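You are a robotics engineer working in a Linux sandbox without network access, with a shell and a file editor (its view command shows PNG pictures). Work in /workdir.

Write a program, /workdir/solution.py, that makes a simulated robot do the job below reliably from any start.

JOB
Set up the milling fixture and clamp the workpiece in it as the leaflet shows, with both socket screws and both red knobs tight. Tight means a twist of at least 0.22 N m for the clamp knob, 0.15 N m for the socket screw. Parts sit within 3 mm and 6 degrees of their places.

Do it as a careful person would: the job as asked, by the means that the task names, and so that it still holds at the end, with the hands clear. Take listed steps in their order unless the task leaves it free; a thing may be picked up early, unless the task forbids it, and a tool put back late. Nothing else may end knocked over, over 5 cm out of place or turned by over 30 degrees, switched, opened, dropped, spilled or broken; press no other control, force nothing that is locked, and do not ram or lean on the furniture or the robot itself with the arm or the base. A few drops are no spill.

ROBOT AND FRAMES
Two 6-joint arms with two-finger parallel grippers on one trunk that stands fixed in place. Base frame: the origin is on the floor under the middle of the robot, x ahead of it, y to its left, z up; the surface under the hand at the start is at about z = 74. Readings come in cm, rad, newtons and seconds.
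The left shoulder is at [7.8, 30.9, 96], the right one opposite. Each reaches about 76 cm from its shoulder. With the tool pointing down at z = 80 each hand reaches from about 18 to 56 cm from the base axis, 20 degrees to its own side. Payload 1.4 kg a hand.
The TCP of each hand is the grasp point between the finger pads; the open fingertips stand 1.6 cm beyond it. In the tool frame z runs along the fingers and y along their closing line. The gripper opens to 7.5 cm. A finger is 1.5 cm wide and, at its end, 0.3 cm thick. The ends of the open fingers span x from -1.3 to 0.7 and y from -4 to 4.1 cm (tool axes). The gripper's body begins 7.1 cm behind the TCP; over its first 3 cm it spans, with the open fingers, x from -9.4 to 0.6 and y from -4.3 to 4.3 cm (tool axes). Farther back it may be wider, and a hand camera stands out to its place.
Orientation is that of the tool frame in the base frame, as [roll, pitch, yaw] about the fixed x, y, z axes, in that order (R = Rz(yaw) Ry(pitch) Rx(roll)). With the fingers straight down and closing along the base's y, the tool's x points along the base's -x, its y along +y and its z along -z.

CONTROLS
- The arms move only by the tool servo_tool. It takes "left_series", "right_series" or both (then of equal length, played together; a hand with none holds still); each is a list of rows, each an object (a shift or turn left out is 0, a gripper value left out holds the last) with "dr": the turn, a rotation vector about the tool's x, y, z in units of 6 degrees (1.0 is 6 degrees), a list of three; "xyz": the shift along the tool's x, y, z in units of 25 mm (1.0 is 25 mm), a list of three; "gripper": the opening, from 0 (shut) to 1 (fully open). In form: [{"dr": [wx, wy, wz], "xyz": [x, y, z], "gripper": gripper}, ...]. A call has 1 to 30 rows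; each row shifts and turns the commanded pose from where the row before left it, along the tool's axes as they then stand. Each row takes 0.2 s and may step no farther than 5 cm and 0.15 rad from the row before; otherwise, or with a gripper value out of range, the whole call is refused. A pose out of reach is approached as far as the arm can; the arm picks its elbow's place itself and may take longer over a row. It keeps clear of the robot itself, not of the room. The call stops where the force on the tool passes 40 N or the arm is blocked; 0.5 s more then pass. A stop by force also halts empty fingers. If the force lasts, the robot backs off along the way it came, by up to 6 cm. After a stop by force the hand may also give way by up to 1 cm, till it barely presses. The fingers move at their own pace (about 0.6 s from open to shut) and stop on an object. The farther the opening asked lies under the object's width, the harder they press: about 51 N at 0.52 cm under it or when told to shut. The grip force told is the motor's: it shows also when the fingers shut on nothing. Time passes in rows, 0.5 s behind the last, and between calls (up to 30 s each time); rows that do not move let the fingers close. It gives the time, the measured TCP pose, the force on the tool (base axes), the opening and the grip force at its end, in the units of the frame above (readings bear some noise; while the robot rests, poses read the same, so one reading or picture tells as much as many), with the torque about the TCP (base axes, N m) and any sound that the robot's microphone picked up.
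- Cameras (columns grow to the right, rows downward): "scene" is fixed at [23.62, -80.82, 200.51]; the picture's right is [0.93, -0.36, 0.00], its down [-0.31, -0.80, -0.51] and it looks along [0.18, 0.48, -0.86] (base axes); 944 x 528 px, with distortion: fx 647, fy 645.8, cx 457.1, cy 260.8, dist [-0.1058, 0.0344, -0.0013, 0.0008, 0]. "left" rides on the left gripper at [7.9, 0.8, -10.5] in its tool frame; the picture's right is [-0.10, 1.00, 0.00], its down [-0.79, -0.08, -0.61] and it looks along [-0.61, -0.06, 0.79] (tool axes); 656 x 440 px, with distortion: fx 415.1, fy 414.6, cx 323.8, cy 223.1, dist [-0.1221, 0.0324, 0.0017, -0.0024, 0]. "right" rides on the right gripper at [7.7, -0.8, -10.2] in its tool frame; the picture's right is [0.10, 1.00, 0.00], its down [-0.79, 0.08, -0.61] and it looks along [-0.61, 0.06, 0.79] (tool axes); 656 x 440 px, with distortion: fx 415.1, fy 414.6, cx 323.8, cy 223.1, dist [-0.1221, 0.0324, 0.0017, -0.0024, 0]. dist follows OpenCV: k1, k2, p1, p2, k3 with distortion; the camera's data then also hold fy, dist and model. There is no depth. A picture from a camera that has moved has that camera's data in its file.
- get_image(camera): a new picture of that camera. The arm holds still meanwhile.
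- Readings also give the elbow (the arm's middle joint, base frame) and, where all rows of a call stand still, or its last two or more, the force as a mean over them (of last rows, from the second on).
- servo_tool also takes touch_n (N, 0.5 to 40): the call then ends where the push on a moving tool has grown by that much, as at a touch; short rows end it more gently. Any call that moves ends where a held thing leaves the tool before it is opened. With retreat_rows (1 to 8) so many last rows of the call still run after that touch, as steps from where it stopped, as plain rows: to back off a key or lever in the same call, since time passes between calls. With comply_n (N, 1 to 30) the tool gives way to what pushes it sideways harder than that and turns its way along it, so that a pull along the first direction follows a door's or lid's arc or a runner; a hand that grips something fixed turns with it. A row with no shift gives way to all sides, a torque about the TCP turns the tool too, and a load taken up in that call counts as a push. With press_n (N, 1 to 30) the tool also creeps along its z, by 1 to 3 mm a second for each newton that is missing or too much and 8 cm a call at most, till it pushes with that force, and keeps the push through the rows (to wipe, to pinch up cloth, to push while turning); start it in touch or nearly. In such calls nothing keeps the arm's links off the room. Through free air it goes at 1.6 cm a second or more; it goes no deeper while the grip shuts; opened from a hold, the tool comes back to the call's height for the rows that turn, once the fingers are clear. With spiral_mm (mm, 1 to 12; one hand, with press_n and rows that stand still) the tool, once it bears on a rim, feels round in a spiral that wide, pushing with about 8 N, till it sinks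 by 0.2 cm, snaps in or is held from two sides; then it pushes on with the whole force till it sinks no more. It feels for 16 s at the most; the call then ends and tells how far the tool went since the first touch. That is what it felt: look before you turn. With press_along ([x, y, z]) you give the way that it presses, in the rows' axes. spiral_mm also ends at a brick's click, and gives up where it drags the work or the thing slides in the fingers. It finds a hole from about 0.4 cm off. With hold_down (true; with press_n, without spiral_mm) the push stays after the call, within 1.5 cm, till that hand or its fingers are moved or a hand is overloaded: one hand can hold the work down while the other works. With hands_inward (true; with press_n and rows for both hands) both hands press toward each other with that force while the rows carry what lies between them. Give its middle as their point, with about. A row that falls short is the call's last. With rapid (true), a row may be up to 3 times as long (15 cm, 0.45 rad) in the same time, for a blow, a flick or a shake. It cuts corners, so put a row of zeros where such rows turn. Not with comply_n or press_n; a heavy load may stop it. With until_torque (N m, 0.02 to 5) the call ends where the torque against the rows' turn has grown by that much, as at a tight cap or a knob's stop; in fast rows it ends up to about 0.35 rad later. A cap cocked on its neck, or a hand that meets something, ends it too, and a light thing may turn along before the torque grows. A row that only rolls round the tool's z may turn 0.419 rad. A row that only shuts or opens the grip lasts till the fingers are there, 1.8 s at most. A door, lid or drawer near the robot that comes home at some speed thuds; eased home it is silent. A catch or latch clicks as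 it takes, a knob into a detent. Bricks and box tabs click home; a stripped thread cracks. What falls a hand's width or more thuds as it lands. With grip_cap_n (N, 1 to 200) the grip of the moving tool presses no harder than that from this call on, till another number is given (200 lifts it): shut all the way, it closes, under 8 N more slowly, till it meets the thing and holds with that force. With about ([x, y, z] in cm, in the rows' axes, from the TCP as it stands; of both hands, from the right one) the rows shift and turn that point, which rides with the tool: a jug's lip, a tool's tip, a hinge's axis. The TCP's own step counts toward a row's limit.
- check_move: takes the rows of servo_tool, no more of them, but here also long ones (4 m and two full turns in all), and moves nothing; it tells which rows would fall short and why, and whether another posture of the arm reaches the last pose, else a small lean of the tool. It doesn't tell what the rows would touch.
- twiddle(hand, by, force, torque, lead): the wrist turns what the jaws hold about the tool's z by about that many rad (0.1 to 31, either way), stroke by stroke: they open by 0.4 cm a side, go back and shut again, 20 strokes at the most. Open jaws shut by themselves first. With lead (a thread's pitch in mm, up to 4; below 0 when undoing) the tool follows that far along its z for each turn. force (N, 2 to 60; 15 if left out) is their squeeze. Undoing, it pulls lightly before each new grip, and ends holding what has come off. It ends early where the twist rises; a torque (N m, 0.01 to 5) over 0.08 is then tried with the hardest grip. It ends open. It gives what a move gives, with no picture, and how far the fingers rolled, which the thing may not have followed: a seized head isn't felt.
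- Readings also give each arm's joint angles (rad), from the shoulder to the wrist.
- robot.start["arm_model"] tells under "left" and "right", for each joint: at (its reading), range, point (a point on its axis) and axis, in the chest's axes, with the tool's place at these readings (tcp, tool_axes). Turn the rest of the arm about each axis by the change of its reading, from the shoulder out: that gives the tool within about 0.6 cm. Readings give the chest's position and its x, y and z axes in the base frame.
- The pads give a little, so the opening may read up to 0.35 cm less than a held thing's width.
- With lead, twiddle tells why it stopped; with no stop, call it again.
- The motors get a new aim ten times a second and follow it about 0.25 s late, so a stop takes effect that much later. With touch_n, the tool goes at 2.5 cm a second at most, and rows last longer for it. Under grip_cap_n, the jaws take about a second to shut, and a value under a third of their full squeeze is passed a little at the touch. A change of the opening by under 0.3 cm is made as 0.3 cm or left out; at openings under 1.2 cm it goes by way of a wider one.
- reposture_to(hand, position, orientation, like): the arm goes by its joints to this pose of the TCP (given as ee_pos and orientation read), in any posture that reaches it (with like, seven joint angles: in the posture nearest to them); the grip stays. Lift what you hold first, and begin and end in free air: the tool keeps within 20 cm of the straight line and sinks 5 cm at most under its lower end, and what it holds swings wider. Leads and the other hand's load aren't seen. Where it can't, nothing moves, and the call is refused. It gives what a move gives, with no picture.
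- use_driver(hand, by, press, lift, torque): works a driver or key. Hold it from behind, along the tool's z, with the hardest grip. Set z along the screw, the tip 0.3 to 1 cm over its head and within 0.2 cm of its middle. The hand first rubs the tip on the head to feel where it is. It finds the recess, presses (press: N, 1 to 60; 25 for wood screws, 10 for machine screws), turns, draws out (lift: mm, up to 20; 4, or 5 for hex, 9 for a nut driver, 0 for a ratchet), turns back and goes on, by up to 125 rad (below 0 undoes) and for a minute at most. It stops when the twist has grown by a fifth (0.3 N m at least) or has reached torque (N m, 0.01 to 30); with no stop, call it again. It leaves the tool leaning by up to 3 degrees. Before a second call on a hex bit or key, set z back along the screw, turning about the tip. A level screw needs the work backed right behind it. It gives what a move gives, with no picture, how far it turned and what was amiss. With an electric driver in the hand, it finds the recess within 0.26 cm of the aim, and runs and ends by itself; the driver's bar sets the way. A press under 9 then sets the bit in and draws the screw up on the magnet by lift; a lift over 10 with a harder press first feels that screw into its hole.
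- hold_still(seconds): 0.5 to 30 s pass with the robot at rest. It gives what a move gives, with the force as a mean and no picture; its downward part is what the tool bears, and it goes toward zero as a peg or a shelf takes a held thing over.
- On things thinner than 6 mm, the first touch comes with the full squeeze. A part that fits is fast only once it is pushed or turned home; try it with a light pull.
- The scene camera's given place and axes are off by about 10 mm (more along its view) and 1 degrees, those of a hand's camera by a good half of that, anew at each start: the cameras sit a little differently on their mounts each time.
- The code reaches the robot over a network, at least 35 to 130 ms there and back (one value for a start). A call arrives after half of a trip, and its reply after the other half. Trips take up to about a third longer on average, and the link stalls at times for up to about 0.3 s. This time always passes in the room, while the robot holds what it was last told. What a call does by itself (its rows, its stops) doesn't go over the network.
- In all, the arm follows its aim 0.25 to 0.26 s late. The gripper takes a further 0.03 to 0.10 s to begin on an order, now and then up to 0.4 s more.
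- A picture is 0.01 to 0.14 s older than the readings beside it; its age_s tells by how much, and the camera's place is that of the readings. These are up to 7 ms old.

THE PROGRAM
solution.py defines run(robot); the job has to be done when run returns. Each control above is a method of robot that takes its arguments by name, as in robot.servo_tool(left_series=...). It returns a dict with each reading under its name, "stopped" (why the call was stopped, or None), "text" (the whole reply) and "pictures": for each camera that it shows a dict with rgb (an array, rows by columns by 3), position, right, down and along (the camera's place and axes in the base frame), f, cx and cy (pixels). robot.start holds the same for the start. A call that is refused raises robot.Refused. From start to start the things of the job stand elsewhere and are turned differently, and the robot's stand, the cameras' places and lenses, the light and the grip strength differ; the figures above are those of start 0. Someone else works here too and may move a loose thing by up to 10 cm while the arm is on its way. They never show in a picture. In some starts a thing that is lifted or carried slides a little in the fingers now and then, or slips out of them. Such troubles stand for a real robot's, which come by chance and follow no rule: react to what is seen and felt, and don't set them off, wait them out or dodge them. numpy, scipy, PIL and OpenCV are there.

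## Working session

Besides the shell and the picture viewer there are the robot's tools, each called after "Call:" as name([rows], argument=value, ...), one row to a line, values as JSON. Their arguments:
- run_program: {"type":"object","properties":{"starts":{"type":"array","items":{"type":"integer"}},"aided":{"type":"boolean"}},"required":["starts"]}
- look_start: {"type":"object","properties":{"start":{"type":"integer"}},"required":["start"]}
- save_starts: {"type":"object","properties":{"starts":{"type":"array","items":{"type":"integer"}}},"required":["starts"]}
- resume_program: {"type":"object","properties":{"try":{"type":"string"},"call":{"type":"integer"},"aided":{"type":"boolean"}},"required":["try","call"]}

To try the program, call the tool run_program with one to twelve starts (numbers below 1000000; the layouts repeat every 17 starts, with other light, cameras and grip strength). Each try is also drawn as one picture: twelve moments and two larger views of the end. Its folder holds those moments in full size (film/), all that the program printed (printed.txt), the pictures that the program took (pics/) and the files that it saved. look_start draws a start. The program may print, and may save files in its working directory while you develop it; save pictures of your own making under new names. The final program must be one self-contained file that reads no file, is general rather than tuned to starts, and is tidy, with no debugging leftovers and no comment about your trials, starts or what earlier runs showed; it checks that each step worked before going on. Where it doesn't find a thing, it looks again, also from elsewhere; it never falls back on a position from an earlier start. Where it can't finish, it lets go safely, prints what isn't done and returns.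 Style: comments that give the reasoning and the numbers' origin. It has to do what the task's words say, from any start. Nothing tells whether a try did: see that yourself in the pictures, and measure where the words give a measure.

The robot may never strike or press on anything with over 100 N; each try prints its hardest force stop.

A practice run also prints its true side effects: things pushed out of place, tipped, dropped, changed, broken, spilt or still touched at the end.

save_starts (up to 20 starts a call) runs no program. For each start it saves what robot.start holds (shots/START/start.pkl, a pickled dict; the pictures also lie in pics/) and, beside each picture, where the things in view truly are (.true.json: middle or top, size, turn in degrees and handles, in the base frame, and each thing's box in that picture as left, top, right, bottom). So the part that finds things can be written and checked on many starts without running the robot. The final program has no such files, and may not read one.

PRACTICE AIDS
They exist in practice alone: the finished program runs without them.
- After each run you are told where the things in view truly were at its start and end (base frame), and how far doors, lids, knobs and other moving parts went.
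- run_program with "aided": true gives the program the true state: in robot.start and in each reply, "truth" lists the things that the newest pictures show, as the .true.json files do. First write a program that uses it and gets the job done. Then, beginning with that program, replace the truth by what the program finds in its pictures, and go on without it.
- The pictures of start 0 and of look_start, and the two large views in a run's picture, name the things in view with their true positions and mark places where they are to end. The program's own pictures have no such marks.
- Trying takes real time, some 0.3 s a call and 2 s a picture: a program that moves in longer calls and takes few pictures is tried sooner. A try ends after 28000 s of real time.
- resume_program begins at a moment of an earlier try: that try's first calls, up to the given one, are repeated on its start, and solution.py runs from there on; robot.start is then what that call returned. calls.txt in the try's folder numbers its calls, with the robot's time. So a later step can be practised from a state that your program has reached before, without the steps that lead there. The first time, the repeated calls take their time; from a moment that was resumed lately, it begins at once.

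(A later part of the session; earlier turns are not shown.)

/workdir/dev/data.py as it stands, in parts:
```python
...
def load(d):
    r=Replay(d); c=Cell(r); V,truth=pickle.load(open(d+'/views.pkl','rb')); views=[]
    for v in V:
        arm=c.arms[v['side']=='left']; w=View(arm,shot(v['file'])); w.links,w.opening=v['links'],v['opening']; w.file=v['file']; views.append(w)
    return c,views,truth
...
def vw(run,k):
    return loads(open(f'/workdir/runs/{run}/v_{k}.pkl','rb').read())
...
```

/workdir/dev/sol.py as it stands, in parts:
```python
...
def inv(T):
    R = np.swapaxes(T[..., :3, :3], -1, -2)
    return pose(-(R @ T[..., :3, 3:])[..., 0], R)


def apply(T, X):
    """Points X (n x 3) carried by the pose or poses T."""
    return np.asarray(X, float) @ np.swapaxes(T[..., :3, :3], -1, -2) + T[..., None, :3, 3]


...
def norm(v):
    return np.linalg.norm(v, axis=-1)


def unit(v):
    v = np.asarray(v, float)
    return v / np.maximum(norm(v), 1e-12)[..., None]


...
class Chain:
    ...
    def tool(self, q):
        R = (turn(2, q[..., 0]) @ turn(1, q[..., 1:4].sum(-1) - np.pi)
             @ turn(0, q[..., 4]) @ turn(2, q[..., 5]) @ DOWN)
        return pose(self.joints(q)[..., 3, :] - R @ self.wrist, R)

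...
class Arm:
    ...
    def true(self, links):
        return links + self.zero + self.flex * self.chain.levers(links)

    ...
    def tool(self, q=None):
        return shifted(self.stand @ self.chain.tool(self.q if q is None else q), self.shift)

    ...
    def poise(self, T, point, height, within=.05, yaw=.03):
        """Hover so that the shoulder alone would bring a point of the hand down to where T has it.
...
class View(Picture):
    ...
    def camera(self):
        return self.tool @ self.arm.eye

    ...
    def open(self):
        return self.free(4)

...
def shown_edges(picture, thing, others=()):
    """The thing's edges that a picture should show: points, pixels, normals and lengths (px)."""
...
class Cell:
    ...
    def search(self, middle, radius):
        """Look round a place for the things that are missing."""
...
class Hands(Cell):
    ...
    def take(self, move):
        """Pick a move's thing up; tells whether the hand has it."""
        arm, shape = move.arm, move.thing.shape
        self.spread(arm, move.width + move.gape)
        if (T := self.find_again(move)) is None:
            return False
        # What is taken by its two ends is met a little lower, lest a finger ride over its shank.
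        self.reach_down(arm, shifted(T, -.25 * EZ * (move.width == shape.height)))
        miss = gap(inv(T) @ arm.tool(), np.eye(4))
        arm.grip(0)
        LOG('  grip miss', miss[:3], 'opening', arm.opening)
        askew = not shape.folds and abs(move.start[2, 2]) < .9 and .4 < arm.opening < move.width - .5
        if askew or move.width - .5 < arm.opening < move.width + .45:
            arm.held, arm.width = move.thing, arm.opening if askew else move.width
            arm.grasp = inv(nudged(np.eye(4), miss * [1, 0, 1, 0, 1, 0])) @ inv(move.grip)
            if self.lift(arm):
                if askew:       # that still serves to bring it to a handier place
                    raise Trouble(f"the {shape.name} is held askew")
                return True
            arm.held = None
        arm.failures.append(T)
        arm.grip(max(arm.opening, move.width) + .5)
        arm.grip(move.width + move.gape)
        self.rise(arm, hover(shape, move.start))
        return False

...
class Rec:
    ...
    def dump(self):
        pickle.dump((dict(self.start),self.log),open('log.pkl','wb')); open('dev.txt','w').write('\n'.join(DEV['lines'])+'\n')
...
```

```bash
cd /workdir && cat > dev/t52.py <<'E'
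from data import *
import glob,re,collections
rows=[]
for d in sorted(glob.glob('runs/04[1-4]_*')):
    run=d[5:]; L=open(d+'/dev.txt').read().split('\n'); last=None
    for l in L:
        m=re.search(r'  hand .*#(\d+)$',l)
        if m: last=int(m.group(1))
        m=re.search(r'  poise (\d+) ',l)
        if m and last:
            try: v,th=vw(run,last)
            except Exception as e: continue
            q=v.arm.true(v.links); rows.append((th[0].shape.name,v.arm.side,int(m.group(1)),*q,norm(v.arm.shift[:2]),v.arm.width,run)); last=None
pickle.dump(rows,open('/tmp/poise.pkl','wb'))
A=np.array([r[2:10] for r in rows],float)
for lo,hi in ((0,.3),(.3,.4),(.4,.5),(.5,.6),(.6,.8),(.8,1),(1,1.4),(1.4,3)):
    s=(A[:,3]>=lo)&(A[:,3]<hi)
    if s.any(): print(lo,hi,s.sum(),'attempts',A[s,0].mean().round(1),'>=10',(A[s,0]>=10).mean().round(2),'shift',A[s,7].mean().round(2))
for lo,hi in ((0,.2),(.2,.4),(.4,.6),(.6,.8),(.8,2)):
    s=(abs(A[:,5])>=lo)&(abs(A[:,5])<hi)
    if s.any(): print('swing',lo,hi,s.sum(),'attempts',A[s,0].mean().round(1),'>=10',(A[s,0]>=10).mean().round(2),'shift',A[s,7].mean().round(2))
for r in rows:
    if r[2]>=10: print(r[0],r[1],r[2],np.round(r[3:9],2),round(r[9],2),r[10],r[11])
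E
python3 dev/t52.py 2>&1 | tail -70
```

```text
socket screw left 10 [-0.28  1.08  0.9   1.17 -0.73  1.6 ] 0.07 1.3 041_start56
socket screw right 10 [ 0.25  1.11  0.91  1.15  0.86 -1.53] 0.1 1.3 041_start56
setting block right 13 [0.3  1.29 0.44 1.05 0.77 1.1 ] 0.09 2.4 041_start57
socket screw right 10 [ 0.19  1.25  0.59  1.02  0.82 -1.92] 0.0 1.3 041_start57
setting block left 10 [-0.47  1.05  0.83  0.83  0.24  0.45] 0.12 6 041_start60
tooling ball left 10 [-0.59  1.16  0.61  0.73  0.04  0.08] 0.18 1.6 041_start60
heel post left 11 [-0.26  0.86  1.12  1.02 -0.52 -1.22] 0.12 1.6 041_start60
heel post left 11 [-0.93  1.29  0.47  1.14  0.61 -1.96] 0.25 1.6 041_start60
heel post left 15 [-0.92  1.3   0.47  1.15  0.56 -1.95] 0.25 1.6 041_start60
shoulder pin left 10 [-0.77  0.97  0.94  0.74 -0.02 -0.02] 0.01 1.6 041_start61
shoulder pin left 14 [-0.76  0.94  1.01  0.62 -0.02 -0.01] 0.04 1.6 041_start61
setting block left 13 [-0.48  0.82  1.31  0.41  0.28  0.37] 0.09 6 041_start62
shoulder pin left 10 [-0.62  0.74  1.36  0.55 -0.1  -0.16] 0.12 1.6 041_start62
rest button right 12 [ 0.54  0.93  0.96  0.89 -0.19 -0.47] 0.06 1.6 041_start63
rest button left 13 [-0.85  1.2   0.63  0.61  0.67  0.63] 0.09 1.6 041_start63
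workpiece left 15 [-0.51  1.1   0.61  1.08 -0.5  -0.91] 0.04 5.6 041_start63
clamp knob right 12 [ 0.35  0.51  1.62  0.33 -0.2  -0.23] 0.1 3.2 041_start63
socket screw left 11 [-0.59  0.73  1.24  0.69  0.03  0.07] 0.13 1.3 042_start64
clamp knob right 11 [0.78 0.8  0.99 0.96 0.1  0.22] 0.13 3.2 042_start66
setting block left 15 [-0.37  1.03  0.82  1.07 -0.48 -1.1 ] 0.1 2.4 042_start67
socket screw left 13 [-0.12  0.99  1.09  0.94 -0.74  1.82] 0.24 1.3 042_start67
socket screw left 10 [-0.15  0.95  1.08  0.96 -0.67  1.81] 0.28 1.3 042_start67
socket screw right 10 [ 0.73  0.79  1.47 -0.11 -0.36 -0.22] 0.15 1.3 042_start67
heel post left 10 [-0.29  0.71  1.38  0.87 -0.53 -1.17] 0.08 1.6 042_start67
setting block right 14 [ 0.62  1.07  0.79  0.87 -0.28 -0.54] 0.06 6 042_start68
shoulder pin left 10 [-0.77  0.93  1.01  0.71 -0.01  0.  ] 0.12 1.6 042_start68
socket screw left 13 [-0.08  1.01  0.98  1.1  -0.69  1.66] 0.12 1.3 042_start69
rest button right 11 [-0.03  1.15  0.9   1.58  0.61 -0.87] 0.04 1.6 042_start70
rest button right 11 [-0.03  1.13  0.92  1.56  0.61 -0.86] 0.04 1.6 042_start70
workpiece left 10 [-0.83  1.09  0.62  1.04 -0.33 -0.66] 0.07 5.6 042_start70
tooling ball right 15 [0.3  0.97 0.94 0.74 0.01 0.01] 0.16 1.6 042_start71
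strap clamp left 10 [-0.46  1.01  0.66  1.24 -0.45 -1.  ] 0.11 2.4 042_start71
heel post right 10 [0.23 0.89 1.   1.19 0.38 1.3 ] 0.03 1.6 042_start74
strap clamp left 11 [-0.41  1.03  0.59  1.34 -0.48 -1.14] 0.14 2.4 042_start74
strap clamp right 10 [ 0.18  0.86  0.95  1.34  0.11 -1.78] 0.04 2.4 042_start74
washer right 10 [ 0.33  0.66  1.39  0.55 -0.03 -0.13] 0.06 2.2 042_start74
shoulder pin right 11 [0.38 0.64 1.48 0.63 0.04 0.1 ] 0.05 1.6 042_start76
rest button left 10 [-0.77  0.76  1.28  0.83  0.27  0.73] 0.05 1.6 043_start73
strap clamp right 12 [0.71 0.83 0.93 1.19 0.25 0.84] 0.12 2.4 043_start73
setting block right 10 [ 0.47  0.91  1.07  0.82 -0.19 -0.49] 0.01 6 043_start75
setting block left 15 [-0.29  1.23  0.42  1.26 -0.6  -1.17] 0.66 2.4 043_start77
setting block left 15 [-0.3   1.28  0.32  1.28 -0.59 -1.17] 0.66 2.4 043_start77
setting block left 15 [-0.28  1.24  0.3   1.33 -0.63 -1.18] 0.66 2.4 043_start77
setting block left 15 [-0.27  1.25  0.49  1.27 -0.43  1.9 ] 0.5 2.4 043_start77
setting block left 15 [-0.48  1.04  0.79  0.85  0.24  0.45] 0.07 6 043_start77
setting block left 15 [-0.27  1.26  0.47  1.29 -0.42  1.9 ] 0.57 2.4 043_start77
setting block left 15 [-0.29  1.34  0.31  1.34 -0.37  1.91] 0.57 2.4 043_start77
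setting block left 15 [-0.27  1.26  0.39  1.43 -0.22  1.87] 0.69 2.4 043_start77
setting block left 15 [-0.25  1.28  0.39  1.37 -0.29  1.86] 0.77 2.4 043_start77
setting block left 15 [-0.28  1.26  0.47  1.3  -0.42  1.9 ] 0.53 2.4 043_start77
setting block left 15 [-0.27  1.25  0.4   1.45 -0.22  1.87] 0.63 2.4 043_start77
setting block left 15 [-0.25  1.24  0.44  1.34 -0.24  1.86] 0.57 2.4 043_start77
tooling ball right 11 [ 0.38  0.91  1.02  0.82 -0.04 -0.12] 0.01 1.6 043_start78
heel post left 11 [-0.92  1.12  0.66  0.75  0.42  0.53] 0.04 1.6 043_start78
washer right 12 [ 0.4   0.58  1.4   0.77 -0.05 -0.13] 0.04 2.2 043_start78
heel post left 11 [-0.66  1.09  0.66  1.08 -0.42 -0.86] 0.07 1.6 043_start79
heel post left 12 [-0.65  1.06  0.74  0.99 -0.48 -0.87] 0.07 1.6 043_start79
socket screw left 10 [-0.32  1.31  0.43  1.12 -0.67  2.03] 0.26 1.3 043_start82
socket screw left 10 [-0.31  1.35  0.34  1.17 -0.7   2.01] 0.26 1.3 043_start82
socket screw left 11 [-0.32  1.33  0.35  1.2  -0.65  2.02] 0.26 1.3 043_start82
heel post left 15 [-0.46  1.03  0.78  1.09 -0.46 -1.02] 0.1 1.6 043_start82
setting block right 15 [0.31 1.29 0.41 1.09 0.78 1.08] 0.2 2.4 043_start91
socket screw right 14 [ 0.19  1.26  0.6   0.99  0.83 -1.92] 0.1 1.3 043_start91
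workpiece left 10 [-0.5   1.11  0.61  1.11 -0.53 -1.03] 0.24 5.6 043_start91
setting block left 15 [-0.3   1.24  0.47  1.19 -0.59 -1.18] 0.5 2.4 044_start77
setting block left 14 [-0.3   1.29  0.4   1.26 -0.58 -1.17] 0.67 2.4 044_start77
setting block left 13 [-0.26  1.28  0.49  1.27 -0.4   1.9 ] 0.42 2.4 044_start77
setting block left 15 [-0.25  1.3   0.46  1.3  -0.4   1.88] 0.53 2.4 044_start77
setting block left 10 [-0.23  1.28  0.5   1.21 -0.45  1.86] 0.38 2.4 044_start77
setting block left 10 [-0.24  1.27  0.57  1.19 -0.44  1.86] 0.37 2.4 044_start77
```

```bash
cd /workdir && cat > dev/t53.py <<'E'
import pickle,numpy as np
np.set_printoptions(precision=2,suppress=True,linewidth=200)
rows=pickle.load(open('/tmp/poise.pkl','rb'))
A=np.array([r[2:10] for r in rows],float)
for lo,hi in ((0,.3),(.3,.4),(.4,.5),(.5,.6),(.6,.8),(.8,1),(1,1.4),(1.4,3)):
    s=(A[:,3]>=lo)&(A[:,3]<hi)
    if s.any(): print(lo,hi,s.sum(),'attempts',A[s,0].mean().round(1),'>=10',(A[s,0]>=10).mean().round(2),'shift',A[s,7].mean().round(2))
for lo,hi in ((0,.2),(.2,.4),(.4,.6),(.6,.8),(.8,2)):
    s=(abs(A[:,5])>=lo)&(abs(A[:,5])<hi)
    if s.any(): print('swing',lo,hi,s.sum(),'attempts',A[s,0].mean().round(1),'>=10',(A[s,0]>=10).mean().round(2),'shift',A[s,7].mean().round(2))
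import collections
print(collections.Counter((r[0],r[10],r[-1]) for r in rows if r[5]<.55))
print([ (r[-1],round(r[9],2)) for r in rows if r[9]>.3])
E
python3 dev/t53.py
```

```text
0.3 0.4 13 attempts 11.1 >=10 0.62 shift 0.4
0.4 0.5 37 attempts 7.8 >=10 0.38 shift 0.3
0.5 0.6 42 attempts 5.6 >=10 0.12 shift 0.15
0.6 0.8 74 attempts 5.9 >=10 0.16 shift 0.14
0.8 1 216 attempts 4.5 >=10 0.06 shift 0.08
1 1.4 266 attempts 4.4 >=10 0.06 shift 0.09
1.4 3 160 attempts 4.2 >=10 0.02 shift 0.08
swing 0 0.2 287 attempts 4.4 >=10 0.06 shift 0.08
swing 0.2 0.4 162 attempts 5.1 >=10 0.09 shift 0.11
swing 0.4 0.6 170 attempts 5.4 >=10 0.14 shift 0.14
swing 0.6 0.8 113 attempts 5.2 >=10 0.12 shift 0.12
swing 0.8 2 76 attempts 4.4 >=10 0.04 shift 0.09
Counter({('setting block', 2.4, '043_start77'): 11, ('heel post', 1.6, '041_start60'): 9, ('socket screw', 1.3, '043_start82'): 8, ('rest button', 1.6, '042_start74'): 7, ('setting block', 2.4, '044_start77'): 7, ('workpiece', 5.6, '042_start74'): 3, ('setting block', 2.4, '041_start57'): 2, ('socket screw', 1.3, '041_start59'): 2, ('washer', 2.2, '042_start69'): 2, ('setting block', 2.4, '043_start91'): 2, ('tooling ball', 1.6, '043_start91'): 2, ('shoulder pin', 1.6, '041_start58'): 1, ('rest button', 1.6, '041_start58'): 1, ('setting block', 6, '041_start60'): 1, ('clamp knob', 3.2, '041_start62'): 1, ('setting block', 6, '041_start63'): 1, ('strap clamp', 2.4, '041_start63'): 1, ('tooling ball', 1.6, '042_start68'): 1, ('clamp knob', 3.2, '042_start69'): 1, ('tooling ball', 1.6, '042_start71'): 1, ('tooling ball', 1.6, '042_start74'): 1, ('strap clamp', 2.4, '042_start74'): 1, ('workpiece', 5.6, '042_start76'): 1, ('shoulder pin', 1.6, '043_start75'): 1, ('rest button', 1.6, '043_start75'): 1, ('setting block', 6, '043_start77'): 1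, ('workpiece', 5.6, '043_start82'): 1})
[('041_start60', np.float64(0.34)), ('041_start60', np.float64(0.3)), ('041_start60', np.float64(0.36)), ('041_start60', np.float64(0.31)), ('042_start68', np.float64(0.32)), ('042_start74', np.float64(0.33)), ('042_start74', np.float64(0.35)), ('042_start74', np.float64(0.37)), ('043_start75', np.float64(0.31)), ('043_start77', np.float64(0.66)), ('043_start77', np.float64(0.66)), ('043_start77', np.float64(0.66)), ('043_start77', np.float64(0.5)), ('043_start77', np.float64(0.57)), ('043_start77', np.float64(0.57)), ('043_start77', np.float64(0.69)), ('043_start77', np.float64(0.77)), ('043_start77', np.float64(0.53)), ('043_start77', np.float64(0.63)), ('043_start77', np.float64(0.57)), ('044_start77', np.float64(0.56)), ('044_start77', np.float64(0.5)), ('044_start77', np.float64(0.67)), ('044_start77', np.float64(0.42)), ('044_start77', np.float64(0.53)), ('044_start77', np.float64(0.38)), ('044_start77', np.float64(0.37)), ('044_start77', np.float64(0.6))]
```

```bash
cd /workdir && cat > dev/t54.py <<'E'
import glob,re
for d in sorted(glob.glob('runs/04[1-4]_*')+glob.glob('runs/039_*')):
    L=open(d+'/dev.txt').read().split('\n'); cur=None; out=[]; s=''
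    for i,l in enumerate(L):
        m=re.search(r'sight (\w+ \w+|\w+) (left|right)',l)
        if m:
            if s: out.append(s)
            cur=m.group(1); s=''
        if cur!='socket screw': continue
        m=re.search(r'  hand ([\d.]+) .* reg (\d+) ([\d.]+)',l)
        if m and 'poise' in L[i+1]: s+=f" r{m.group(2)}" + ('e' if m.group(1)=='0.00' else '')
        m=re.search(r'(probe|again) \[ *(\S+) +(\S+) +(\S+) *\]',l)
        if m: s+=f" {m.group(1)[0].upper()}{float(m.group(4)):.1f}"
        if 'let go' in l: s+=' ok'
        if 'TROUBLE' in l and s: s+=' T'
    print(d[5:].replace('_start','/'),' |'.join(out))
E
python3 dev/t54.py | cut -c1-330
```

```text
039/47  r29 r45 P2.1 r14 r25 P1.1 ok | r15 r57 P1.6 r23 P1.4 r21 P1.4 r23 P1.4 r15 r13 P1.4 T | r10 r55 P1.3 r10 P1.4 r27 P1.5 r27 r37 P1.3 r26 P1.4 T | r22 r57 P1.2 ok
039/48  r0 P0.6 ok | r146 r148 P1.2 ok
039/49  r31 r52 r39 P2.2 r33 P1.7 r45 r44 P1.6 r36 r51 P1.7 r56 r39 P1.6 T | r29 r50 P1.9 ok | r156 P1.8 ok T | r0 P2.0 ok
039/50  r31 r59 P1.3 ok | r133 r117 P1.6 ok
039/51  r0 r38 P2.1 r6 P1.7 r12 r15 r7 P1.4 r0 P1.5 r2 P1.6 T T | r31 P1.9 T | r174 r171 P1.7 ok | r139 P1.8 r129 r139 P1.8 ok | r149 r147 P1.2 ok
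039/52  r55 r68 P2.2 ok | r127 r129 P1.7 r111 r125 P1.5 ok
039/53  r53 P2.1 T | r47 r53 P1.9 ok | r24 r31 r34 P2.1 r0 P1.8 r0 P1.6 r17 P1.5 r21 r37 P1.5 T | r23 r38 P1.9 r15 r43 P1.8 r12 P1.2 r16 r16 P2.0 r12 r11 r16 P1.5 T | r22 r50 P2.2 ok
039/54  r142 r136 P0.9 ok | r138 r140 P1.2 ok T | r149 r138 P1.6 ok | r140 P1.4 ok | r138 r132 P1.3 ok
041/55  r86e P2.0 ok | r144 r115 P1.1 ok
041/56  r30e r57e P2.1 r30e r56e P1.6 r43e P1.0 ok | r21e r30e P2.2 r25e P1.7 r35e r34e P1.3 ok
041/57  r105 P1.2 ok
041/58  r62e P1.1 ok | r31e r44e P0.6 ok
041/59  r51e r47e P1.3 ok
041/60  r34e P1.3 ok | r104 P1.4 ok
041/61  r151 r124 P1.5 ok | r33e r58e P2.1 ok
041/62  r30e r60e P1.1 ok | r0e r0e P1.9 ok
041/63  r153 P1.0 ok | r107 r96 P0.9 ok
042/64  r26e P1.2 r6e r6e P1.2 r6e P1.7 r5e r9e P3.3 r6e r9e T T | r178 r179 P1.7 r67 r62 P1.6 ok | r30e r47e P1.8 r17e P1.6 r16e P1.6 r18e r27e P1.6 r18e r32e P1.6 T | r36e r57e P1.2 ok
042/66  r50e P1.3 ok | r12e P2.1 ok
042/67  r29e P2.2 r45e r50e P2.8 r20e r14e P2.3 r16e r13e P1.8 r10e P1.0 ok T | r48e P1.1 ok | r133 r138 P0.8 ok T | r33 r33 P1.7 r33 r46 P1.7 r42 r50 P1.7 r44 r42 P1.7 r36 P1.7 T | r135 P1.0 ok
042/68  r0e P1.3 ok | r147 r148 P1.5 ok
042/69  r30e P2.0 r32e r47e P1.2 ok | r138 r141 P1.7 ok
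042/70  r57e P1.1 ok | r41e r66e P2.1 ok
042/71  r142 r116 P1.0 ok | r133 r119 P0.9 ok
042/74  r134 r132 P0.5 ok | r45e r37e P1.5 ok
042/76  r49e P1.1 ok | r29e r52e P2.3 r23e P2.2 ok
043/72  r0e r0e P1.1 ok | r110 r107 P1.2 ok
043/73  r27e r70e P2.3 r29e r61e P1.7 ok | r23e r32e P1.3 ok
043/75  r100 r110 P0.7 ok | r15e r47e P2.1 ok
043/77  r38e r53e P1.7 ok T
043/78  r173 r139 P1.2 ok | r28e P1.4 r31e r60e P2.6 r11e P2.0 r5e r7e P1.9 r8e r17e P1.6 T | r14e r53e P2.0 r43e P0.9 ok
043/79  r64e r97e P2.1 ok | r98 r89 P1.3 ok
043/80  r126 r105 P1.0 ok
043/82  r0e P1.9 ok T | r28e P2.1 r6e P1.6 r7e P1.6 r7e P1.6 r9e P1.6 T | r36e r30e P1.9 ok | r141 r133 P1.1 ok
043/91  r125 r132 P1.2 ok | r22e r34e P1.8 ok
044/77  r47e r60e P1.8 A1.8 r7e P1.7 A1.6 r6e P1.6 A1.5 r2e r1e P1.6 A1.6 r1e r5e P1.6 A1.6 T T | r53e r62e P1.1 ok
```

```bash
cd /workdir && sed -n '/def sink_screw/,/def square_up/p' /tmp/src_042/80_hands.py; grep -n "^BLOCK\|^SCREW" -A3 dev/src/40_shapes.py; for d in runs/04[23]_*; do awk -v r=${d#runs/} '/ probe .*S\[/{s=$0; gsub(/[][]/," ",s); split(s,a," "); if (a[6]>1.45){p=1; print r; print} else p=0; next} p&&/stair/{print; next} {p=0}' $d/dev.txt; done | sed -E 's/ +/ /g; s/\[ /[/g; s/([^0-9])0\./\1./g; s/ \]/]/g' | cut -c1-110 | awk '/^04/{r=$0;next} {print substr(r,3,1) substr(r,10), $0}' | sed -E 's/\] \[[^]]*\] S/] S/' | head -130
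```

```text
    def sink_screw(self, arm, seat, place):
        """Let the poised screw down into the block's hole at `place`; tells whether it may drop from there.

        It is never pressed: it would tip in the fingers, and the loose block with it. So it goes
        down by stairs, the wrist taking back the slant of each.
        """
        tip = lambda: arm.part()[:3, 3]

        def stair(place):
            aim = level(place, max(tip()[2] - .25, seat.release))
            arm.poise(shifted(arm.tool(), aim - tip()), aim, 0, .08, .2)
            arm.lower(tip(), max(tip()[2] - .6, seat.release))
            LOG('  stair', DEV['poise'][0], tip() - level(seat.T[:2, 3]), arm.force, BOTH(seat))

        arm.lower(tip(), seat.entry - .5)
        LOG('  probe', tip() - level(seat.T[:2, 3]), arm.force, BOTH(seat))
        heights = [np.inf, np.inf, tip()[2]]
        while heights[-1] > seat.release + .3:
            if heights[-1] > heights[-3] - .2:
                # It stands on the block's top, which tells how far it truly sticks out of the fingers.
                arm.grasp = arm.grasp @ pose(EZ * np.clip(seat.entry - tip()[2], -.5, .5))
                return False
            stair(place)
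            heights.append(tip()[2])
        for _ in range(3):      # deep in the block, it can draw that to its place
            self.inspect(arm, seat, least=.12)      # with the shank hidden, its fit is 4 degrees unsure
            if norm((tip() - seat.T[:3, 3])[:2]) < .17 or tip()[2] > seat.entry - .5:
                break
            stair(seat.T[:2, 3])
        return arm.part()[2, 2] > .97 and tip()[2] < seat.entry - .7

    def square_up(self, arm, seat):
207:SCREW = Shape("socket screw", [turned("black", (.27, 0), (.39, .12), (.39, 2.2)), turned("black", (.65, 2.2), (.65, 3))],
208-              folds=0, rests=[(0, 81), (0, 180)])
209-WASHER = Shape("washer", [turned("yellow", (1.1, 0), (1.1, .8))], [(0, 0, .47)], folds=0)
210-LOBES = circle(48) * (1.65 + .15 * np.cos(np.arange(48) * np.pi / 4))[:, None]
--
217:BLOCK = Shape("setting block", [box("yellow", 6, 2.4, 1.6)], [(-1.8, 0, .5), (1.8, 0, .5)],
218-              folds=2, rests=[(90, 0)], bevel=.022)
219-WORKPIECE = Shape("workpiece", [box("steel", 11.2, 5.6, 1.8)], [(0, 0, 1.5), (3.8, -1.5, .55), (-3.8, 1.5, .55)],
220-                  folds=2, bevel=.03, grams=280)        # the only part whose weight matters
264  291 516 probe [-.09 .11 1.67] S[-. . -.1]t0 B[1.3 -2. -.]y-7t0
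264  300 528 stair 8 [-.1 .08 1.7] S[-. . -.1]t0 B[1.3 -2. -.]y-7t0
264  311 542 stair 10 [-.09 .09 1.69] S[-. . -.1]t0 B[1.3 -2. -.]y-7t0
264  323 558 probe [.31 -.92 3.29] S[.4 -1. 1.6]t3 B[1.2 -2.4 -.]y-5t1
264  328 565 stair 4 [-.44 -.14 2.25] S[-.3 -.3 .6]t4 B[1.2 -2.4 -.]y-5t0
264  334 573 stair 5 [-.31 -.26 1.66] S[-.2 -.4 .]t4 B[1.2 -2.4 -.]y-5t0
264  336 576 stair 1 [-.04 -.31 1.71] S[-. -.4 .]t5 B[1.2 -2.4 -.]y-5t0
264  337 578 stair 0 [-.04 -.32 1.71] S[-. -.4 .]t6 B[1.2 -2.4 -.]y-5t0
264  458 788 probe [.3 -.24 1.71] S[.3 -.3 1.6]t1 B[.1 -.2 -.]y0t0
264  468 802 stair 9 [.2 -.2 1.66] S[.3 -.3 1.6]t1 B[-.1 -.1 -.]y-5t0
264  469 804 stair 0 [.19 -.16 1.64] S[.3 -.2 1.5]t1 B[-.1 -.1 -.]y-5t0
264  487 827 probe [.27 -.23 1.62] S[.2 -.3 1.5]t2 B[-.1 -.1 -.]y-5t0
264  488 828 stair 0 [.05 -.12 1.02] S[-. -.2 .9]t2 B[-.1 -.1 -.]y-4t0
264  490 832 stair 1 [-.04 -.12 .37] S[-.1 -.1 .2]t2 B[-.1 -.1 -.]y-3t0
264  557 958 probe [-.07 .08 1.79] S[-. .1 1.6]t2 B[-.1 .1 -.]y-5t0
264  559 961 stair 1 [-.09 .06 1.8] S[-. .1 1.6]t3 B[-.1 .1 -.]y-5t0
264  561 964 stair 1 [-.12 .07 1.8] S[-. .1 1.6]t3 B[-.1 .1 -.]y-5t0
264  570 977 probe [-.15 -.02 1.6] S[-.1 . 1.6]t3 B[-.1 .1 -.]y-5t0
264  571 979 stair 0 [-.15 -.02 1.59] S[-.1 . 1.6]t3 B[-.1 .1 -.]y-5t0
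264  572 981 stair 0 [-.15 -.01 1.59] S[-.1 . 1.6]t3 B[-.1 .1 -.]y-5t0
264  579 990 probe [-.17 -.32 1.62] S[-. -.3 1.6]t2 B[-.1 .1 -.]y-5t0
264  580 992 stair 0 [-.15 -.32 1.63] S[-. -.3 1.6]t2 B[-.1 .1 -.]y-5t0
264  581 994 stair 0 [-.16 -.35 1.61] S[-. -.3 1.6]t2 B[-.1 .1 -.]y-5t0
264  596 1013 probe [-.12 .28 1.61] S[-. .4 1.6]t2 B[-.1 .1 -.]y-5t0
264  597 1015 stair 0 [-.13 .28 1.6] S[-.1 .4 1.6]t2 B[-.1 .1 -.]y-5t0
264  598 1017 stair 0 [-.14 .29 1.59] S[-.1 .4 1.6]t2 B[-.1 .1 -.]y-5t0
264  608 1029 probe [-.19 -.45 1.56] S[-.2 -.4 1.6]t1 B[-.1 .1 -.]y-5t0
264  609 1031 stair 0 [-.2 -.44 1.56] S[-.2 -.4 1.6]t1 B[-.1 .1 -.]y-5t0
264  610 1033 stair 0 [-.22 -.39 1.57] S[-.2 -.3 1.6]t1 B[-.1 .1 -.]y-5t0
266  278 498 probe [.14 .24 2.08] S[.1 .2 1.6]t2 B[-.1 . -.]y1t0
266  280 501 stair 1 [-.31 -.14 1.24] S[-.3 -.1 .8]t3 B[-.1 -.1 -.]y-1t0
266  286 509 stair 5 [-.17 -.02 .77] S[-.2 . .3]t2 B[-.1 . -.]y-3t0
266  292 516 stair 5 [.03 -.04 .34] S[-. . -.1]t0 B[-. .1 -.]y0t0
267  236 396 probe [.39 -.02 2.25] S[.4 -.1 1.6]t4 B[.1 .1 -.]y0t0
267  241 402 stair 4 [-.04 -.05 2.24] S[-. -.2 1.6]t4 B[-. . -.]y0t0
267  248 411 stair 6 [-.1 .16 1.48] S[-. .1 .9]t3 B[.1 -.1 -.]y0t0
267  251 415 stair 2 [.14 .14 1.21] S[.2 .1 .6]t4 B[.2 -.1 -.]y-2t0
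267  252 417 stair 0 [-.06 .12 .66] S[-. . -.1]t0 B[-.1 . -.]y2t0
267  269 437 stair 15 [-.06 .12 .65] S[-. . -.1]t0 B[-.1 . -.]y2t0
267  286 458 stair 15 [-.07 .09 .64] S[-. . -.1]t0 B[-.1 . -.]y2t0
267  307 483 probe [.53 -.34 2.8] S[.5 -.7 1.6]t3 B[-.1 -.1 -.]y-1t0
267  316 494 stair 8 [.2 .03 2.8] S[.2 -.3 1.6]t5 B[-.1 -1.1 -.]y-5t0
267  317 496 stair 0 [.19 .04 2.79] S[.2 -.3 1.6]t5 B[-.1 -1.1 -.]y-5t0
267  335 517 probe [.2 -.13 2.3] S[.2 -.5 1.6]t3 B[-.1 -1.5 -.]y-5t0
267  340 524 stair 4 [.12 .35 2.25] S[.1 . 1.6]t3 B[-.1 -1.5 -.]y-5t0
267  341 526 stair 0 [.11 .37 2.25] S[.1 . 1.6]t4 B[-.1 -1.5 -.]y-5t0
267  365 554 probe [.43 -.14 1.78] S[.4 -.6 1.6]t2 B[-.1 -1.5 -.]y-5t0
267  370 561 stair 4 [.4 -.19 1.81] S[.4 -.6 1.6]t2 B[-.1 -1.5 -.]y-5t0
267  376 569 stair 5 [.25 -.2 1.79] S[.3 -.6 1.6]t2 B[-.1 -1.5 -.]y-5t0
267 1008 1605 probe [-1.14 .35 1.69] S[-1.2 .2 1.6]t0 B[-.9 .4 -.]y-30t0
267 1009 1607 stair 0 [-1.12 .36 1.7] S[-1.2 .2 1.6]t0 B[-.9 .4 -.]y-30t0
267 1010 1609 stair 0 [-1.11 .36 1.7] S[-1.2 .2 1.6]t0 B[-.9 .4 -.]y-30t0
267 1020 1621 probe [-1.07 .4 1.73] S[-1.1 .3 1.6]t4 B[-.9 .4 -.]y-30t0
267 1027 1630 stair 6 [-1.05 .39 1.73] S[-1.2 .3 1.6]t4 B[-.9 .4 -.]y-30t0
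267 1034 1639 stair 6 [-1.08 .4 1.74] S[-1.2 .3 1.6]t4 B[-.9 .4 -.]y-30t0
267 1051 1659 probe [-1.28 .18 1.72] S[-1.3 .1 1.6]t5 B[-.9 .4 -.]y-30t0
267 1052 1661 stair 0 [-1.25 .18 1.72] S[-1.3 .1 1.6]t5 B[-.9 .4 -.]y-30t0
267 1059 1670 stair 6 [-1.28 .18 1.72] S[-1.3 .1 1.6]t4 B[-.9 .4 -.]y-30t0
267 1078 1693 probe [-.91 .44 1.71] S[-1. .3 1.6]t3 B[-.9 .4 -.]y-30t0
267 1079 1695 stair 0 [-.89 .44 1.71] S[-.9 .3 1.6]t3 B[-.9 .4 -.]y-30t0
267 1080 1696 stair 0 [-.86 .44 1.7] S[-.9 .3 1.6]t3 B[-.9 .4 -.]y-30t0
267 1087 1706 probe [-1.4 .05 1.71] S[-1.4 . 1.6]t4 B[-.9 .4 -.]y-30t0
267 1095 1716 stair 7 [-1.46 .15 1.71] S[-1.5 .1 1.6]t4 B[-.9 .4 -.]y-30t0
267 1100 1722 stair 4 [-1.48 .16 1.71] S[-1.5 .1 1.6]t4 B[-.9 .4 -.]y-30t0
268  479 879 probe [-. .11 1.51] S[-. 3.6 -.1]t0 B[-.1 . -.]y-1t0
268  482 884 stair 2 [-.34 -.17 .55] S[-. 3.6 -.1]t0 B[-.2 -.1 -.]y-4t0
269  282 530 probe [.21 -.21 2.05] S[.3 -.1 1.6]t3 B[-. -.1 -.]y0t0
269  289 540 stair 6 [.16 -.21 2.07] S[.3 -.2 1.6]t2 B[-. -.1 -.]y0t0
269  294 546 stair 4 [.12 -.23 2.07] S[.2 -.2 1.6]t2 B[-. -.1 -.]y0t0
269  429 794 probe [-.01 .17 1.68] S[.2 .2 1.6]t0 B[-. . -.]y0t0
269  434 801 stair 4 [-.12 -.14 1.04] S[-. -.1 1.]t1 B[-. -.1 -.]y0t0
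269  443 812 stair 8 [-.11 -.04 .52] S[.1 . .4]t1 B[.1 .1 -.]y2t0
270  321 603 probe [.23 .32 2.11] S[.4 .3 1.6]t1 B[-. .1 -.]y2t0
270  327 611 stair 5 [-.1 .07 1.52] S[-. .1 1.]t0 B[.1 . -.]y2t0
270  330 615 stair 2 [-.05 .1 .91] S[.1 .1 .4]t1 B[.1 . -.]y3t0
270  332 618 stair 1 [-.08 -.21 .4] S[-. . -.1]t0 B[-. .1 -.]y3t0
274  501 852 probe [-.48 -.02 1.54] S[-.4 -.1 1.1]t2 B[-.2 . -.]y-5t0
274  504 856 stair 2 [-.03 .11 1.55] S[-. .1 1.1]t1 B[.1 . -.]y0t0
274  511 865 stair 6 [-.58 -.04 .55] S[-.5 -.1 .1]t1 B[-.3 -.1 -.]y-6t0
276  353 595 probe [.16 .01 2.31] S[-. 3.6 -.1]t0 B[-.2 . -.]y-1t0
276  356 599 stair 2 [-.5 -.02 1.81] S[-. 3.6 -.1]t0 B[-.2 . -.]y-1t0
276  362 607 stair 5 [-.04 -.03 1.87] S[-. 3.6 -.1]t0 B[-. -.1 -.]y1t0
276  363 608 stair 0 [-.14 -.04 1.73] S[-. 3.6 -.1]t0 B[-. -.1 -.]y1t0
276  374 622 probe [.24 .07 2.18] S[-. 3.6 -.1]t0 B[-. -.1 -.]y1t0
276  376 625 stair 1 [-.31 -.08 1.74] S[-. 3.6 -.1]t0 B[-. -.1 -.]y0t0
276  379 629 stair 2 [-.17 -.13 1.6] S[-. 3.6 -.1]t0 B[-. -.1 -.]y0t0
276  383 634 stair 3 [-.22 -.08 1.19] S[-. 3.6 -.1]t0 B[-. -.1 -.]y0t0
276  385 637 stair 1 [-.22 -.05 .87] S[-. 3.6 -.1]t0 B[-. -.1 -.]y0t0
276  388 641 stair 2 [-.07 -.03 .84] S[-. 3.6 -.1]t0 B[-. -.1 -.]y1t0
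276  389 643 stair 0 [-.09 . .57] S[-. 3.6 -.1]t0 B[.1 . -.]y2t0
373  228 415 probe [.25 -.34 2.31] S[.3 -.3 1.6]t6 B[-.1 -.2 -.]y0t0
373  242 433 stair 13 [-.01 -.25 2.27] S[.1 -.3 1.6]t6 B[-.1 -.2 -.]y0t0
373  259 454 stair 15 [-.02 -.26 2.28] S[.1 -.2 1.6]t7 B[-.1 -.2 -.]y0t0
373  274 473 probe [.15 -.16 1.74] S[.1 -.3 1.6]t7 B[-.1 -.2 -.]y0t0
373  275 474 stair 0 [-.15 -.06 .9] S[-.2 -.3 .8]t7 B[-.1 -.2 -.]y0t0
373  281 482 stair 5 [-.08 -.06 .27] S[-.1 -.3 .1]t7 B[-. -.2 -.]y-1t0
375  279 469 probe [.22 .4 2.1] S[-. 3.6 -.1]t0 B[-. .1 -.]y0t0
375  296 490 stair 15 [-.18 .49 2.08] S[-. 3.6 -.1]t0 B[-.1 .1 -.]y1t0
375  300 496 stair 3 [-.45 -. 1.07] S[-. 3.6 -.1]t0 B[-.1 .1 -.]y-1t0
375  304 501 stair 3 [-.19 .02 .31] S[-. 3.6 -.1]t0 B[-. -.1 -.]y0t0
377  350 620 probe [.11 -.13 1.74] S[-. -.1 1.6]t1 B[-.3 .1 -.]y1t0
377  367 640 stair 15 [.12 -.58 1.74] S[.1 -.6 1.6]t5 B[-.3 -2.2 -.]y12t0
377  374 649 stair 6 [-.81 .14 .29] S[-.9 .1 .1]t5 B[-.4 -2.2 -.]y14t0
378  265 458 probe [.35 .09 2.6] S[.3 .1 1.6]t1 B[-. -.1 -.]y-2t0
378  278 475 stair 12 [.24 -.05 2.5] S[.2 .1 1.6]t1 B[-.4 -.1 -.]y-11t0
378  281 479 stair 2 [.13 .01 2.51] S[.1 .1 1.6]t1 B[-.4 -.1 -.]y-11t0
378  291 492 probe [.24 -.25 2.04] S[.2 -.2 1.6]t2 B[-.4 -.1 -.]y-11t0
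378  293 495 stair 1 [-.13 -.31 1.98] S[-.2 -.2 1.6]t2 B[-.4 -.1 -.]y-11t0
378  295 498 stair 1 [-.04 -.25 1.99] S[-.1 -.2 1.6]t2 B[-.4 -.1 -.]y-11t0
378  317 525 probe [.28 .26 1.95] S[.2 .4 1.9]t1 B[-.4 -.1 -.]y-11t0
378  324 534 stair 6 [-.06 .23 1.78] S[-.1 .3 1.8]t1 B[-.4 -.1 -.]y-11t0
378  327 538 stair 2 [.15 .21 1.72] S[.1 .3 1.7]t1 B[-.4 -.1 -.]y-11t0
378  328 540 stair 0 [.1 .24 1.63] S[.1 .4 1.6]t1 B[-.4 -.1 -.]y-11t0
378  338 552 probe [-.4 -.52 1.61] S[-.4 -.5 1.6]t2 B[-.4 -.1 -.]y-11t0
378  344 560 stair 5 [-.08 -.46 1.61] S[-.1 -.4 1.6]t2 B[-.4 -.1 -.]y-11t0
378  345 562 stair 0 [-.08 -.45 1.62] S[-.1 -.4 1.6]t2 B[-.4 -.1 -.]y-11t0
378  386 631 probe [-.5 .06 2.02] S[-.5 .1 1.6]t1 B[-.4 -.1 -.]y-11t0
378  390 636 stair 3 [-.56 .01 2.03] S[-.5 .1 1.6]t1 B[-.4 -.1 -.]y-11t0
378  391 638 stair 0 [-.55 .01 2.02] S[-.5 .1 1.6]t1 B[-.4 -.1 -.]y-11t0
379  235 422 probe [-.01 -.3 2.1] S[-.1 -.5 1.6]t1 B[-.1 . -.]y1t0
379  237 425 stair 1 [-.26 .09 1.25] S[-.3 -.1 .8]t1 B[-.1 . -.]y2t0
379  239 428 stair 1 [-.33 -.01 .55] S[-.4 -.2 .1]t0 B[-.2 -.2 -.]y2t0
382  366 592 probe [.1 .04 1.94] S[-. -.1 1.6]t2 B[-.2 . -.]y1t0
382  371 599 stair 4 [-.27 -.08 1.36] S[-.3 -.2 1.1]t4 B[-2.2 -.1 -.]y23t0
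382  373 602 stair 1 [-.22 .01 .91] S[-.3 -.1 .7]t3 B[-2.2 -.1 -.]y23t0
382  376 606 stair 2 [-.05 -.04 .86] S[-.1 -.1 .6]t3 B[-2.2 -.1 -.]y23t0
382  377 607 stair 0 [-.18 -.08 .36] S[-.3 -.2 .1]t3 B[-2.2 -.1 -.]y23t0
382  571 959 probe [.26 -.28 2.09] S[.3 -.3 1.6]t2 B[-.1 . -.]y-1t0
382  585 976 stair 13 [.02 -.13 2.11] S[.1 -.1 1.6]t2 B[.6 -.7 -.]y18t0
382  586 978 stair 0 [.01 -.13 2.07] S[-. -.2 1.6]t2 B[.6 -.7 -.]y18t0
```

```bash
cd /workdir && cat > dev/t55.py <<'E'
from data import *
import glob,re
for d in sorted(glob.glob('runs/04[1-4]_*')):
    run=d[5:]; L=open(d+'/dev.txt').read().split('\n'); cur=None; best=None
    for i,l in enumerate(L):
        m=re.search(r'sight (\w+ \w+|\w+) (left|right).* lean (\d+).*#(\d+)$',l)
        if m: cur=m.group(1); lean=m.group(3); ks=int(m.group(4)); best=None; done=False
        if cur!='socket screw' or done: continue
        if 'grip miss' in l: op=l.split()[-1]
        m=re.search(r'  hand ([\d.]+) .* reg (\d+).*#(\d+)$',l)
        if m and 'poise' in L[i+1]: best=(m.group(1),int(m.group(2)),int(m.group(3)))
        if ' probe' in l and best:
            done=True; v,th=vw(run,best[2]); tr=getattr(v,'truth',None)
            if tr is None: continue
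            e=th[0].middle-tr[0]
            if norm(e)>2: continue
            g=inv(v.tool)@th[0].T; head=apply(g,[[0,0,2.6]])[0]
            eye=apply(inv(th[0].T),[v.camera[:3,3]])[0]-[0,0,2.6]
            print(run[2:].replace('_start','/'),v.arm.side[0],'fit',best[0],'reg',best[1],'pick lean',lean,'o',op,'seat lean %.0f'%np.degrees(np.arccos(-v.tool[2,2])),'off-axis %.0f'%np.degrees(np.arccos(unit(eye)[2])),'head',head[[0,2]],'err',e,'tilt %.0f'%tr[2], 'px %.0f'%shown_edges(v,th[0])[3].sum())
E
python3 dev/t55.py | sort -k4,4 | cut -c1-170
```

```text
1/55 r fit 0.00 reg 86 pick lean 33 o 1.17 seat lean 47 off-axis 13 head [-0.02  1.32] err [0.09 0.04 0.34] tilt 2 px 87
1/56 l fit 0.00 reg 57 pick lean 39 o 1.15 seat lean 42 off-axis 9 head [0.11 1.39] err [-0.    0.38  0.45] tilt 4 px 56
1/56 r fit 0.00 reg 30 pick lean 33 o 1.02 seat lean 49 off-axis 15 head [-0.3   1.56] err [ 0.04 -0.19  0.54] tilt 3 px 66
1/58 r fit 0.00 reg 44 pick lean 33 o 1.15 seat lean 48 off-axis 14 head [-0.35  1.41] err [ 0.02 -0.05  0.23] tilt 3 px 53
1/59 r fit 0.00 reg 47 pick lean 39 o 1.03 seat lean 43 off-axis 10 head [-0.02  1.64] err [-0.09  0.11  0.44] tilt 4 px 58
1/60 l fit 0.00 reg 34 pick lean 33 o 1.15 seat lean 48 off-axis 14 head [0.  1.5] err [ 0.01 -0.07  0.18] tilt 1 px 72
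1/61 r fit 0.00 reg 58 pick lean 32 o 1.16 seat lean 49 off-axis 12 head [-0.38  1.39] err [-0.08 -0.05  0.37] tilt 4 px 102
1/62 l fit 0.00 reg 0 pick lean 45 o 1.17 seat lean 36 off-axis 7 head [0.04 1.43] err [-0.01  0.01  0.35] tilt 1 px 73
2/64 l fit 0.00 reg 26 pick lean 39 o 1.03 seat lean 42 off-axis 10 head [-0.04  1.47] err [0.02 0.17 0.59] tilt 1 px 69
2/64 r fit 0.00 reg 47 pick lean 33 o 1.17 seat lean 48 off-axis 14 head [-0.29  1.45] err [-0.14  0.04  0.23] tilt 5 px 68
2/64 r fit 0.00 reg 57 pick lean 33 o 1.15 seat lean 48 off-axis 14 head [0.02 1.46] err [0.02 0.07 0.07] tilt 3 px 69
2/66 l fit 0.00 reg 50 pick lean 33 o 1.02 seat lean 48 off-axis 14 head [-0.02  1.52] err [-0.11 -0.01  0.65] tilt 6 px 58
2/66 r fit 0.00 reg 12 pick lean 33 o 1.02 seat lean 48 off-axis 14 head [-0.07  1.53] err [ 0.02 -0.    0.4 ] tilt 2 px 50
2/67 l fit 0.00 reg 29 pick lean 39 o 1.02 seat lean 42 off-axis 8 head [-0.31  1.5 ] err [-0.    0.17  0.65] tilt 2 px 59
2/67 l fit 0.00 reg 48 pick lean 33 o 1.16 seat lean 48 off-axis 15 head [0.11 1.56] err [ 0.01 -0.03  0.23] tilt 2 px 98
2/68 r fit 0.00 reg 0 pick lean 39 o 1.04 seat lean 41 off-axis 6 head [-0.    1.57] err [ 0.15 -0.01  0.35] tilt 5 px 49
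2/69 l fit 0.00 reg 30 pick lean 39 o 1.16 seat lean 42 off-axis 8 head [-0.05  1.37] err [-0.03  0.02  0.36] tilt 2 px 66
2/70 r fit 0.00 reg 66 pick lean 39 o 1.15 seat lean 43 off-axis 11 head [0.03 1.49] err [0.   0.02 0.52] tilt 3 px 75
2/74 r fit 0.00 reg 37 pick lean 33 o 1.06 seat lean 49 off-axis 13 head [0.08 1.48] err [-0.01 -0.08  0.44] tilt 2 px 58
2/76 r fit 0.00 reg 49 pick lean 39 o 1.15 seat lean 42 off-axis 8 head [-0.06  1.33] err [-0.05  0.09  0.49] tilt 1 px 58
3/72 r fit 0.00 reg 0 pick lean 39 o 1.04 seat lean 42 off-axis 10 head [-0.34  1.44] err [ 0.13 -0.1   0.35] tilt 1 px 67
3/73 l fit 0.00 reg 70 pick lean 39 o 1.04 seat lean 42 off-axis 9 head [-0.1   1.45] err [0.01 0.09 0.67] tilt 7 px 51
3/77 l fit 0.00 reg 53 pick lean 27 o 1.16 seat lean 54 off-axis 18 head [-0.47  1.48] err [0.13 0.02 0.36] tilt 3 px 96
3/78 r fit 0.00 reg 28 pick lean 33 o 1.18 seat lean 48 off-axis 12 head [-0.26  1.28] err [ 0.06 -0.05  0.34] tilt 2 px 86
3/78 r fit 0.00 reg 53 pick lean 45 o 1.16 seat lean 37 off-axis 2 head [-0.11  1.34] err [-0.07 -0.09  0.35] tilt 3 px 40
3/79 l fit 0.00 reg 97 pick lean 33 o 1.04 seat lean 48 off-axis 13 head [0.05 1.5 ] err [-0.05  0.17  0.47] tilt 4 px 57
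3/82 l fit 0.00 reg 28 pick lean 39 o 1.15 seat lean 42 off-axis 6 head [-0.12  1.32] err [ 0.11 -0.02  0.56] tilt 1 px 66
3/82 l fit 0.00 reg 30 pick lean 33 o 1.06 seat lean 50 off-axis 14 head [0.17 1.47] err [0.02 0.12 0.27] tilt 2 px 82
3/82 r fit 0.00 reg 0 pick lean 33 o 1.04 seat lean 48 off-axis 15 head [-0.49  1.41] err [0.02 0.09 0.31] tilt 2 px 65
3/91 r fit 0.00 reg 34 pick lean 33 o 1.15 seat lean 49 off-axis 12 head [-0.14  1.34] err [0.06 0.   0.18] tilt 1 px 87
4/77 l fit 0.00 reg 60 pick lean 33 o 1.05 seat lean 48 off-axis 13 head [-0.19  1.41] err [0.01 0.33 0.3 ] tilt 6 px 76
4/77 l fit 0.00 reg 62 pick lean 33 o 1.16 seat lean 48 off-axis 14 head [-0.07  1.27] err [-0.01  0.02  0.24] tilt 2 px 92
2/71 r fit 0.61 reg 119 pick lean 21 o 1.15 seat lean 64 off-axis 96 head [-0.08  1.65] err [-0.01  0.02 -0.  ] tilt 1 px 210
2/71 r fit 0.65 reg 116 pick lean 27 o 1.15 seat lean 55 off-axis 88 head [-0.08  1.07] err [-0.05  0.01  0.02] tilt 3 px 220
2/67 r fit 0.66 reg 138 pick lean 21 o 1.16 seat lean 64 off-axis 95 head [0.1  1.42] err [0.21 0.06 0.  ] tilt 3 px 243
1/57 r fit 0.68 reg 105 pick lean 39 o 1.03 seat lean 43 off-axis 74 head [-0.09  1.66] err [-0.11 -0.01  0.01] tilt 1 px 198
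2/67 r fit 0.69 reg 135 pick lean 27 o 1.16 seat lean 53 off-axis 88 head [-0.07  1.14] err [-0.05 -0.02  0.02] tilt 1 px 249
3/80 r fit 0.70 reg 105 pick lean 39 o 1.16 seat lean 44 off-axis 75 head [-0.3   1.42] err [-0.08 -0.04  0.07] tilt 1 px 206
3/82 r fit 0.72 reg 133 pick lean 39 o 1.18 seat lean 46 off-axis 79 head [-0.55  1.34] err [ 0.11  0.02 -0.06] tilt 3 px 204
2/67 r fit 0.73 reg 33 pick lean 33 o 1.16 seat lean 51 off-axis 85 head [-0.06  1.3 ] err [ 0.11  0.09 -0.05] tilt 2 px 245
3/75 r fit 0.73 reg 110 pick lean 39 o 1.17 seat lean 45 off-axis 76 head [-0.13  1.35] err [-0.15  0.    0.08] tilt 2 px 239
2/69 r fit 0.75 reg 141 pick lean 39 o 1.16 seat lean 43 off-axis 77 head [-0.13  1.24] err [-0.03 -0.12  0.09] tilt 1 px 222
2/74 r fit 0.75 reg 132 pick lean 39 o 1.15 seat lean 43 off-axis 78 head [-0.06  1.31] err [-0.05  0.01  0.04] tilt 0 px 207
1/63 l fit 0.76 reg 153 pick lean 39 o 1.18 seat lean 41 off-axis 78 head [-0.36  1.54] err [-0.03 -0.01  0.  ] tilt 2 px 200
1/61 r fit 0.78 reg 124 pick lean 39 o 1.16 seat lean 45 off-axis 79 head [-0.06  1.27] err [-0.08 -0.04  0.06] tilt 3 px 230
3/78 r fit 0.81 reg 139 pick lean 39 o 1.16 seat lean 44 off-axis 79 head [-0.28  1.44] err [-0.02 -0.01  0.03] tilt 2 px 208
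3/91 r fit 0.81 reg 132 pick lean 39 o 1.15 seat lean 44 off-axis 78 head [-0.1   1.33] err [-0.14 -0.02  0.01] tilt 0 px 208
2/64 l fit 0.86 reg 179 pick lean 30 o 1.19 seat lean 32 off-axis 60 head [0.23 1.1 ] err [-0.15  0.07  0.07] tilt 2 px 183
```

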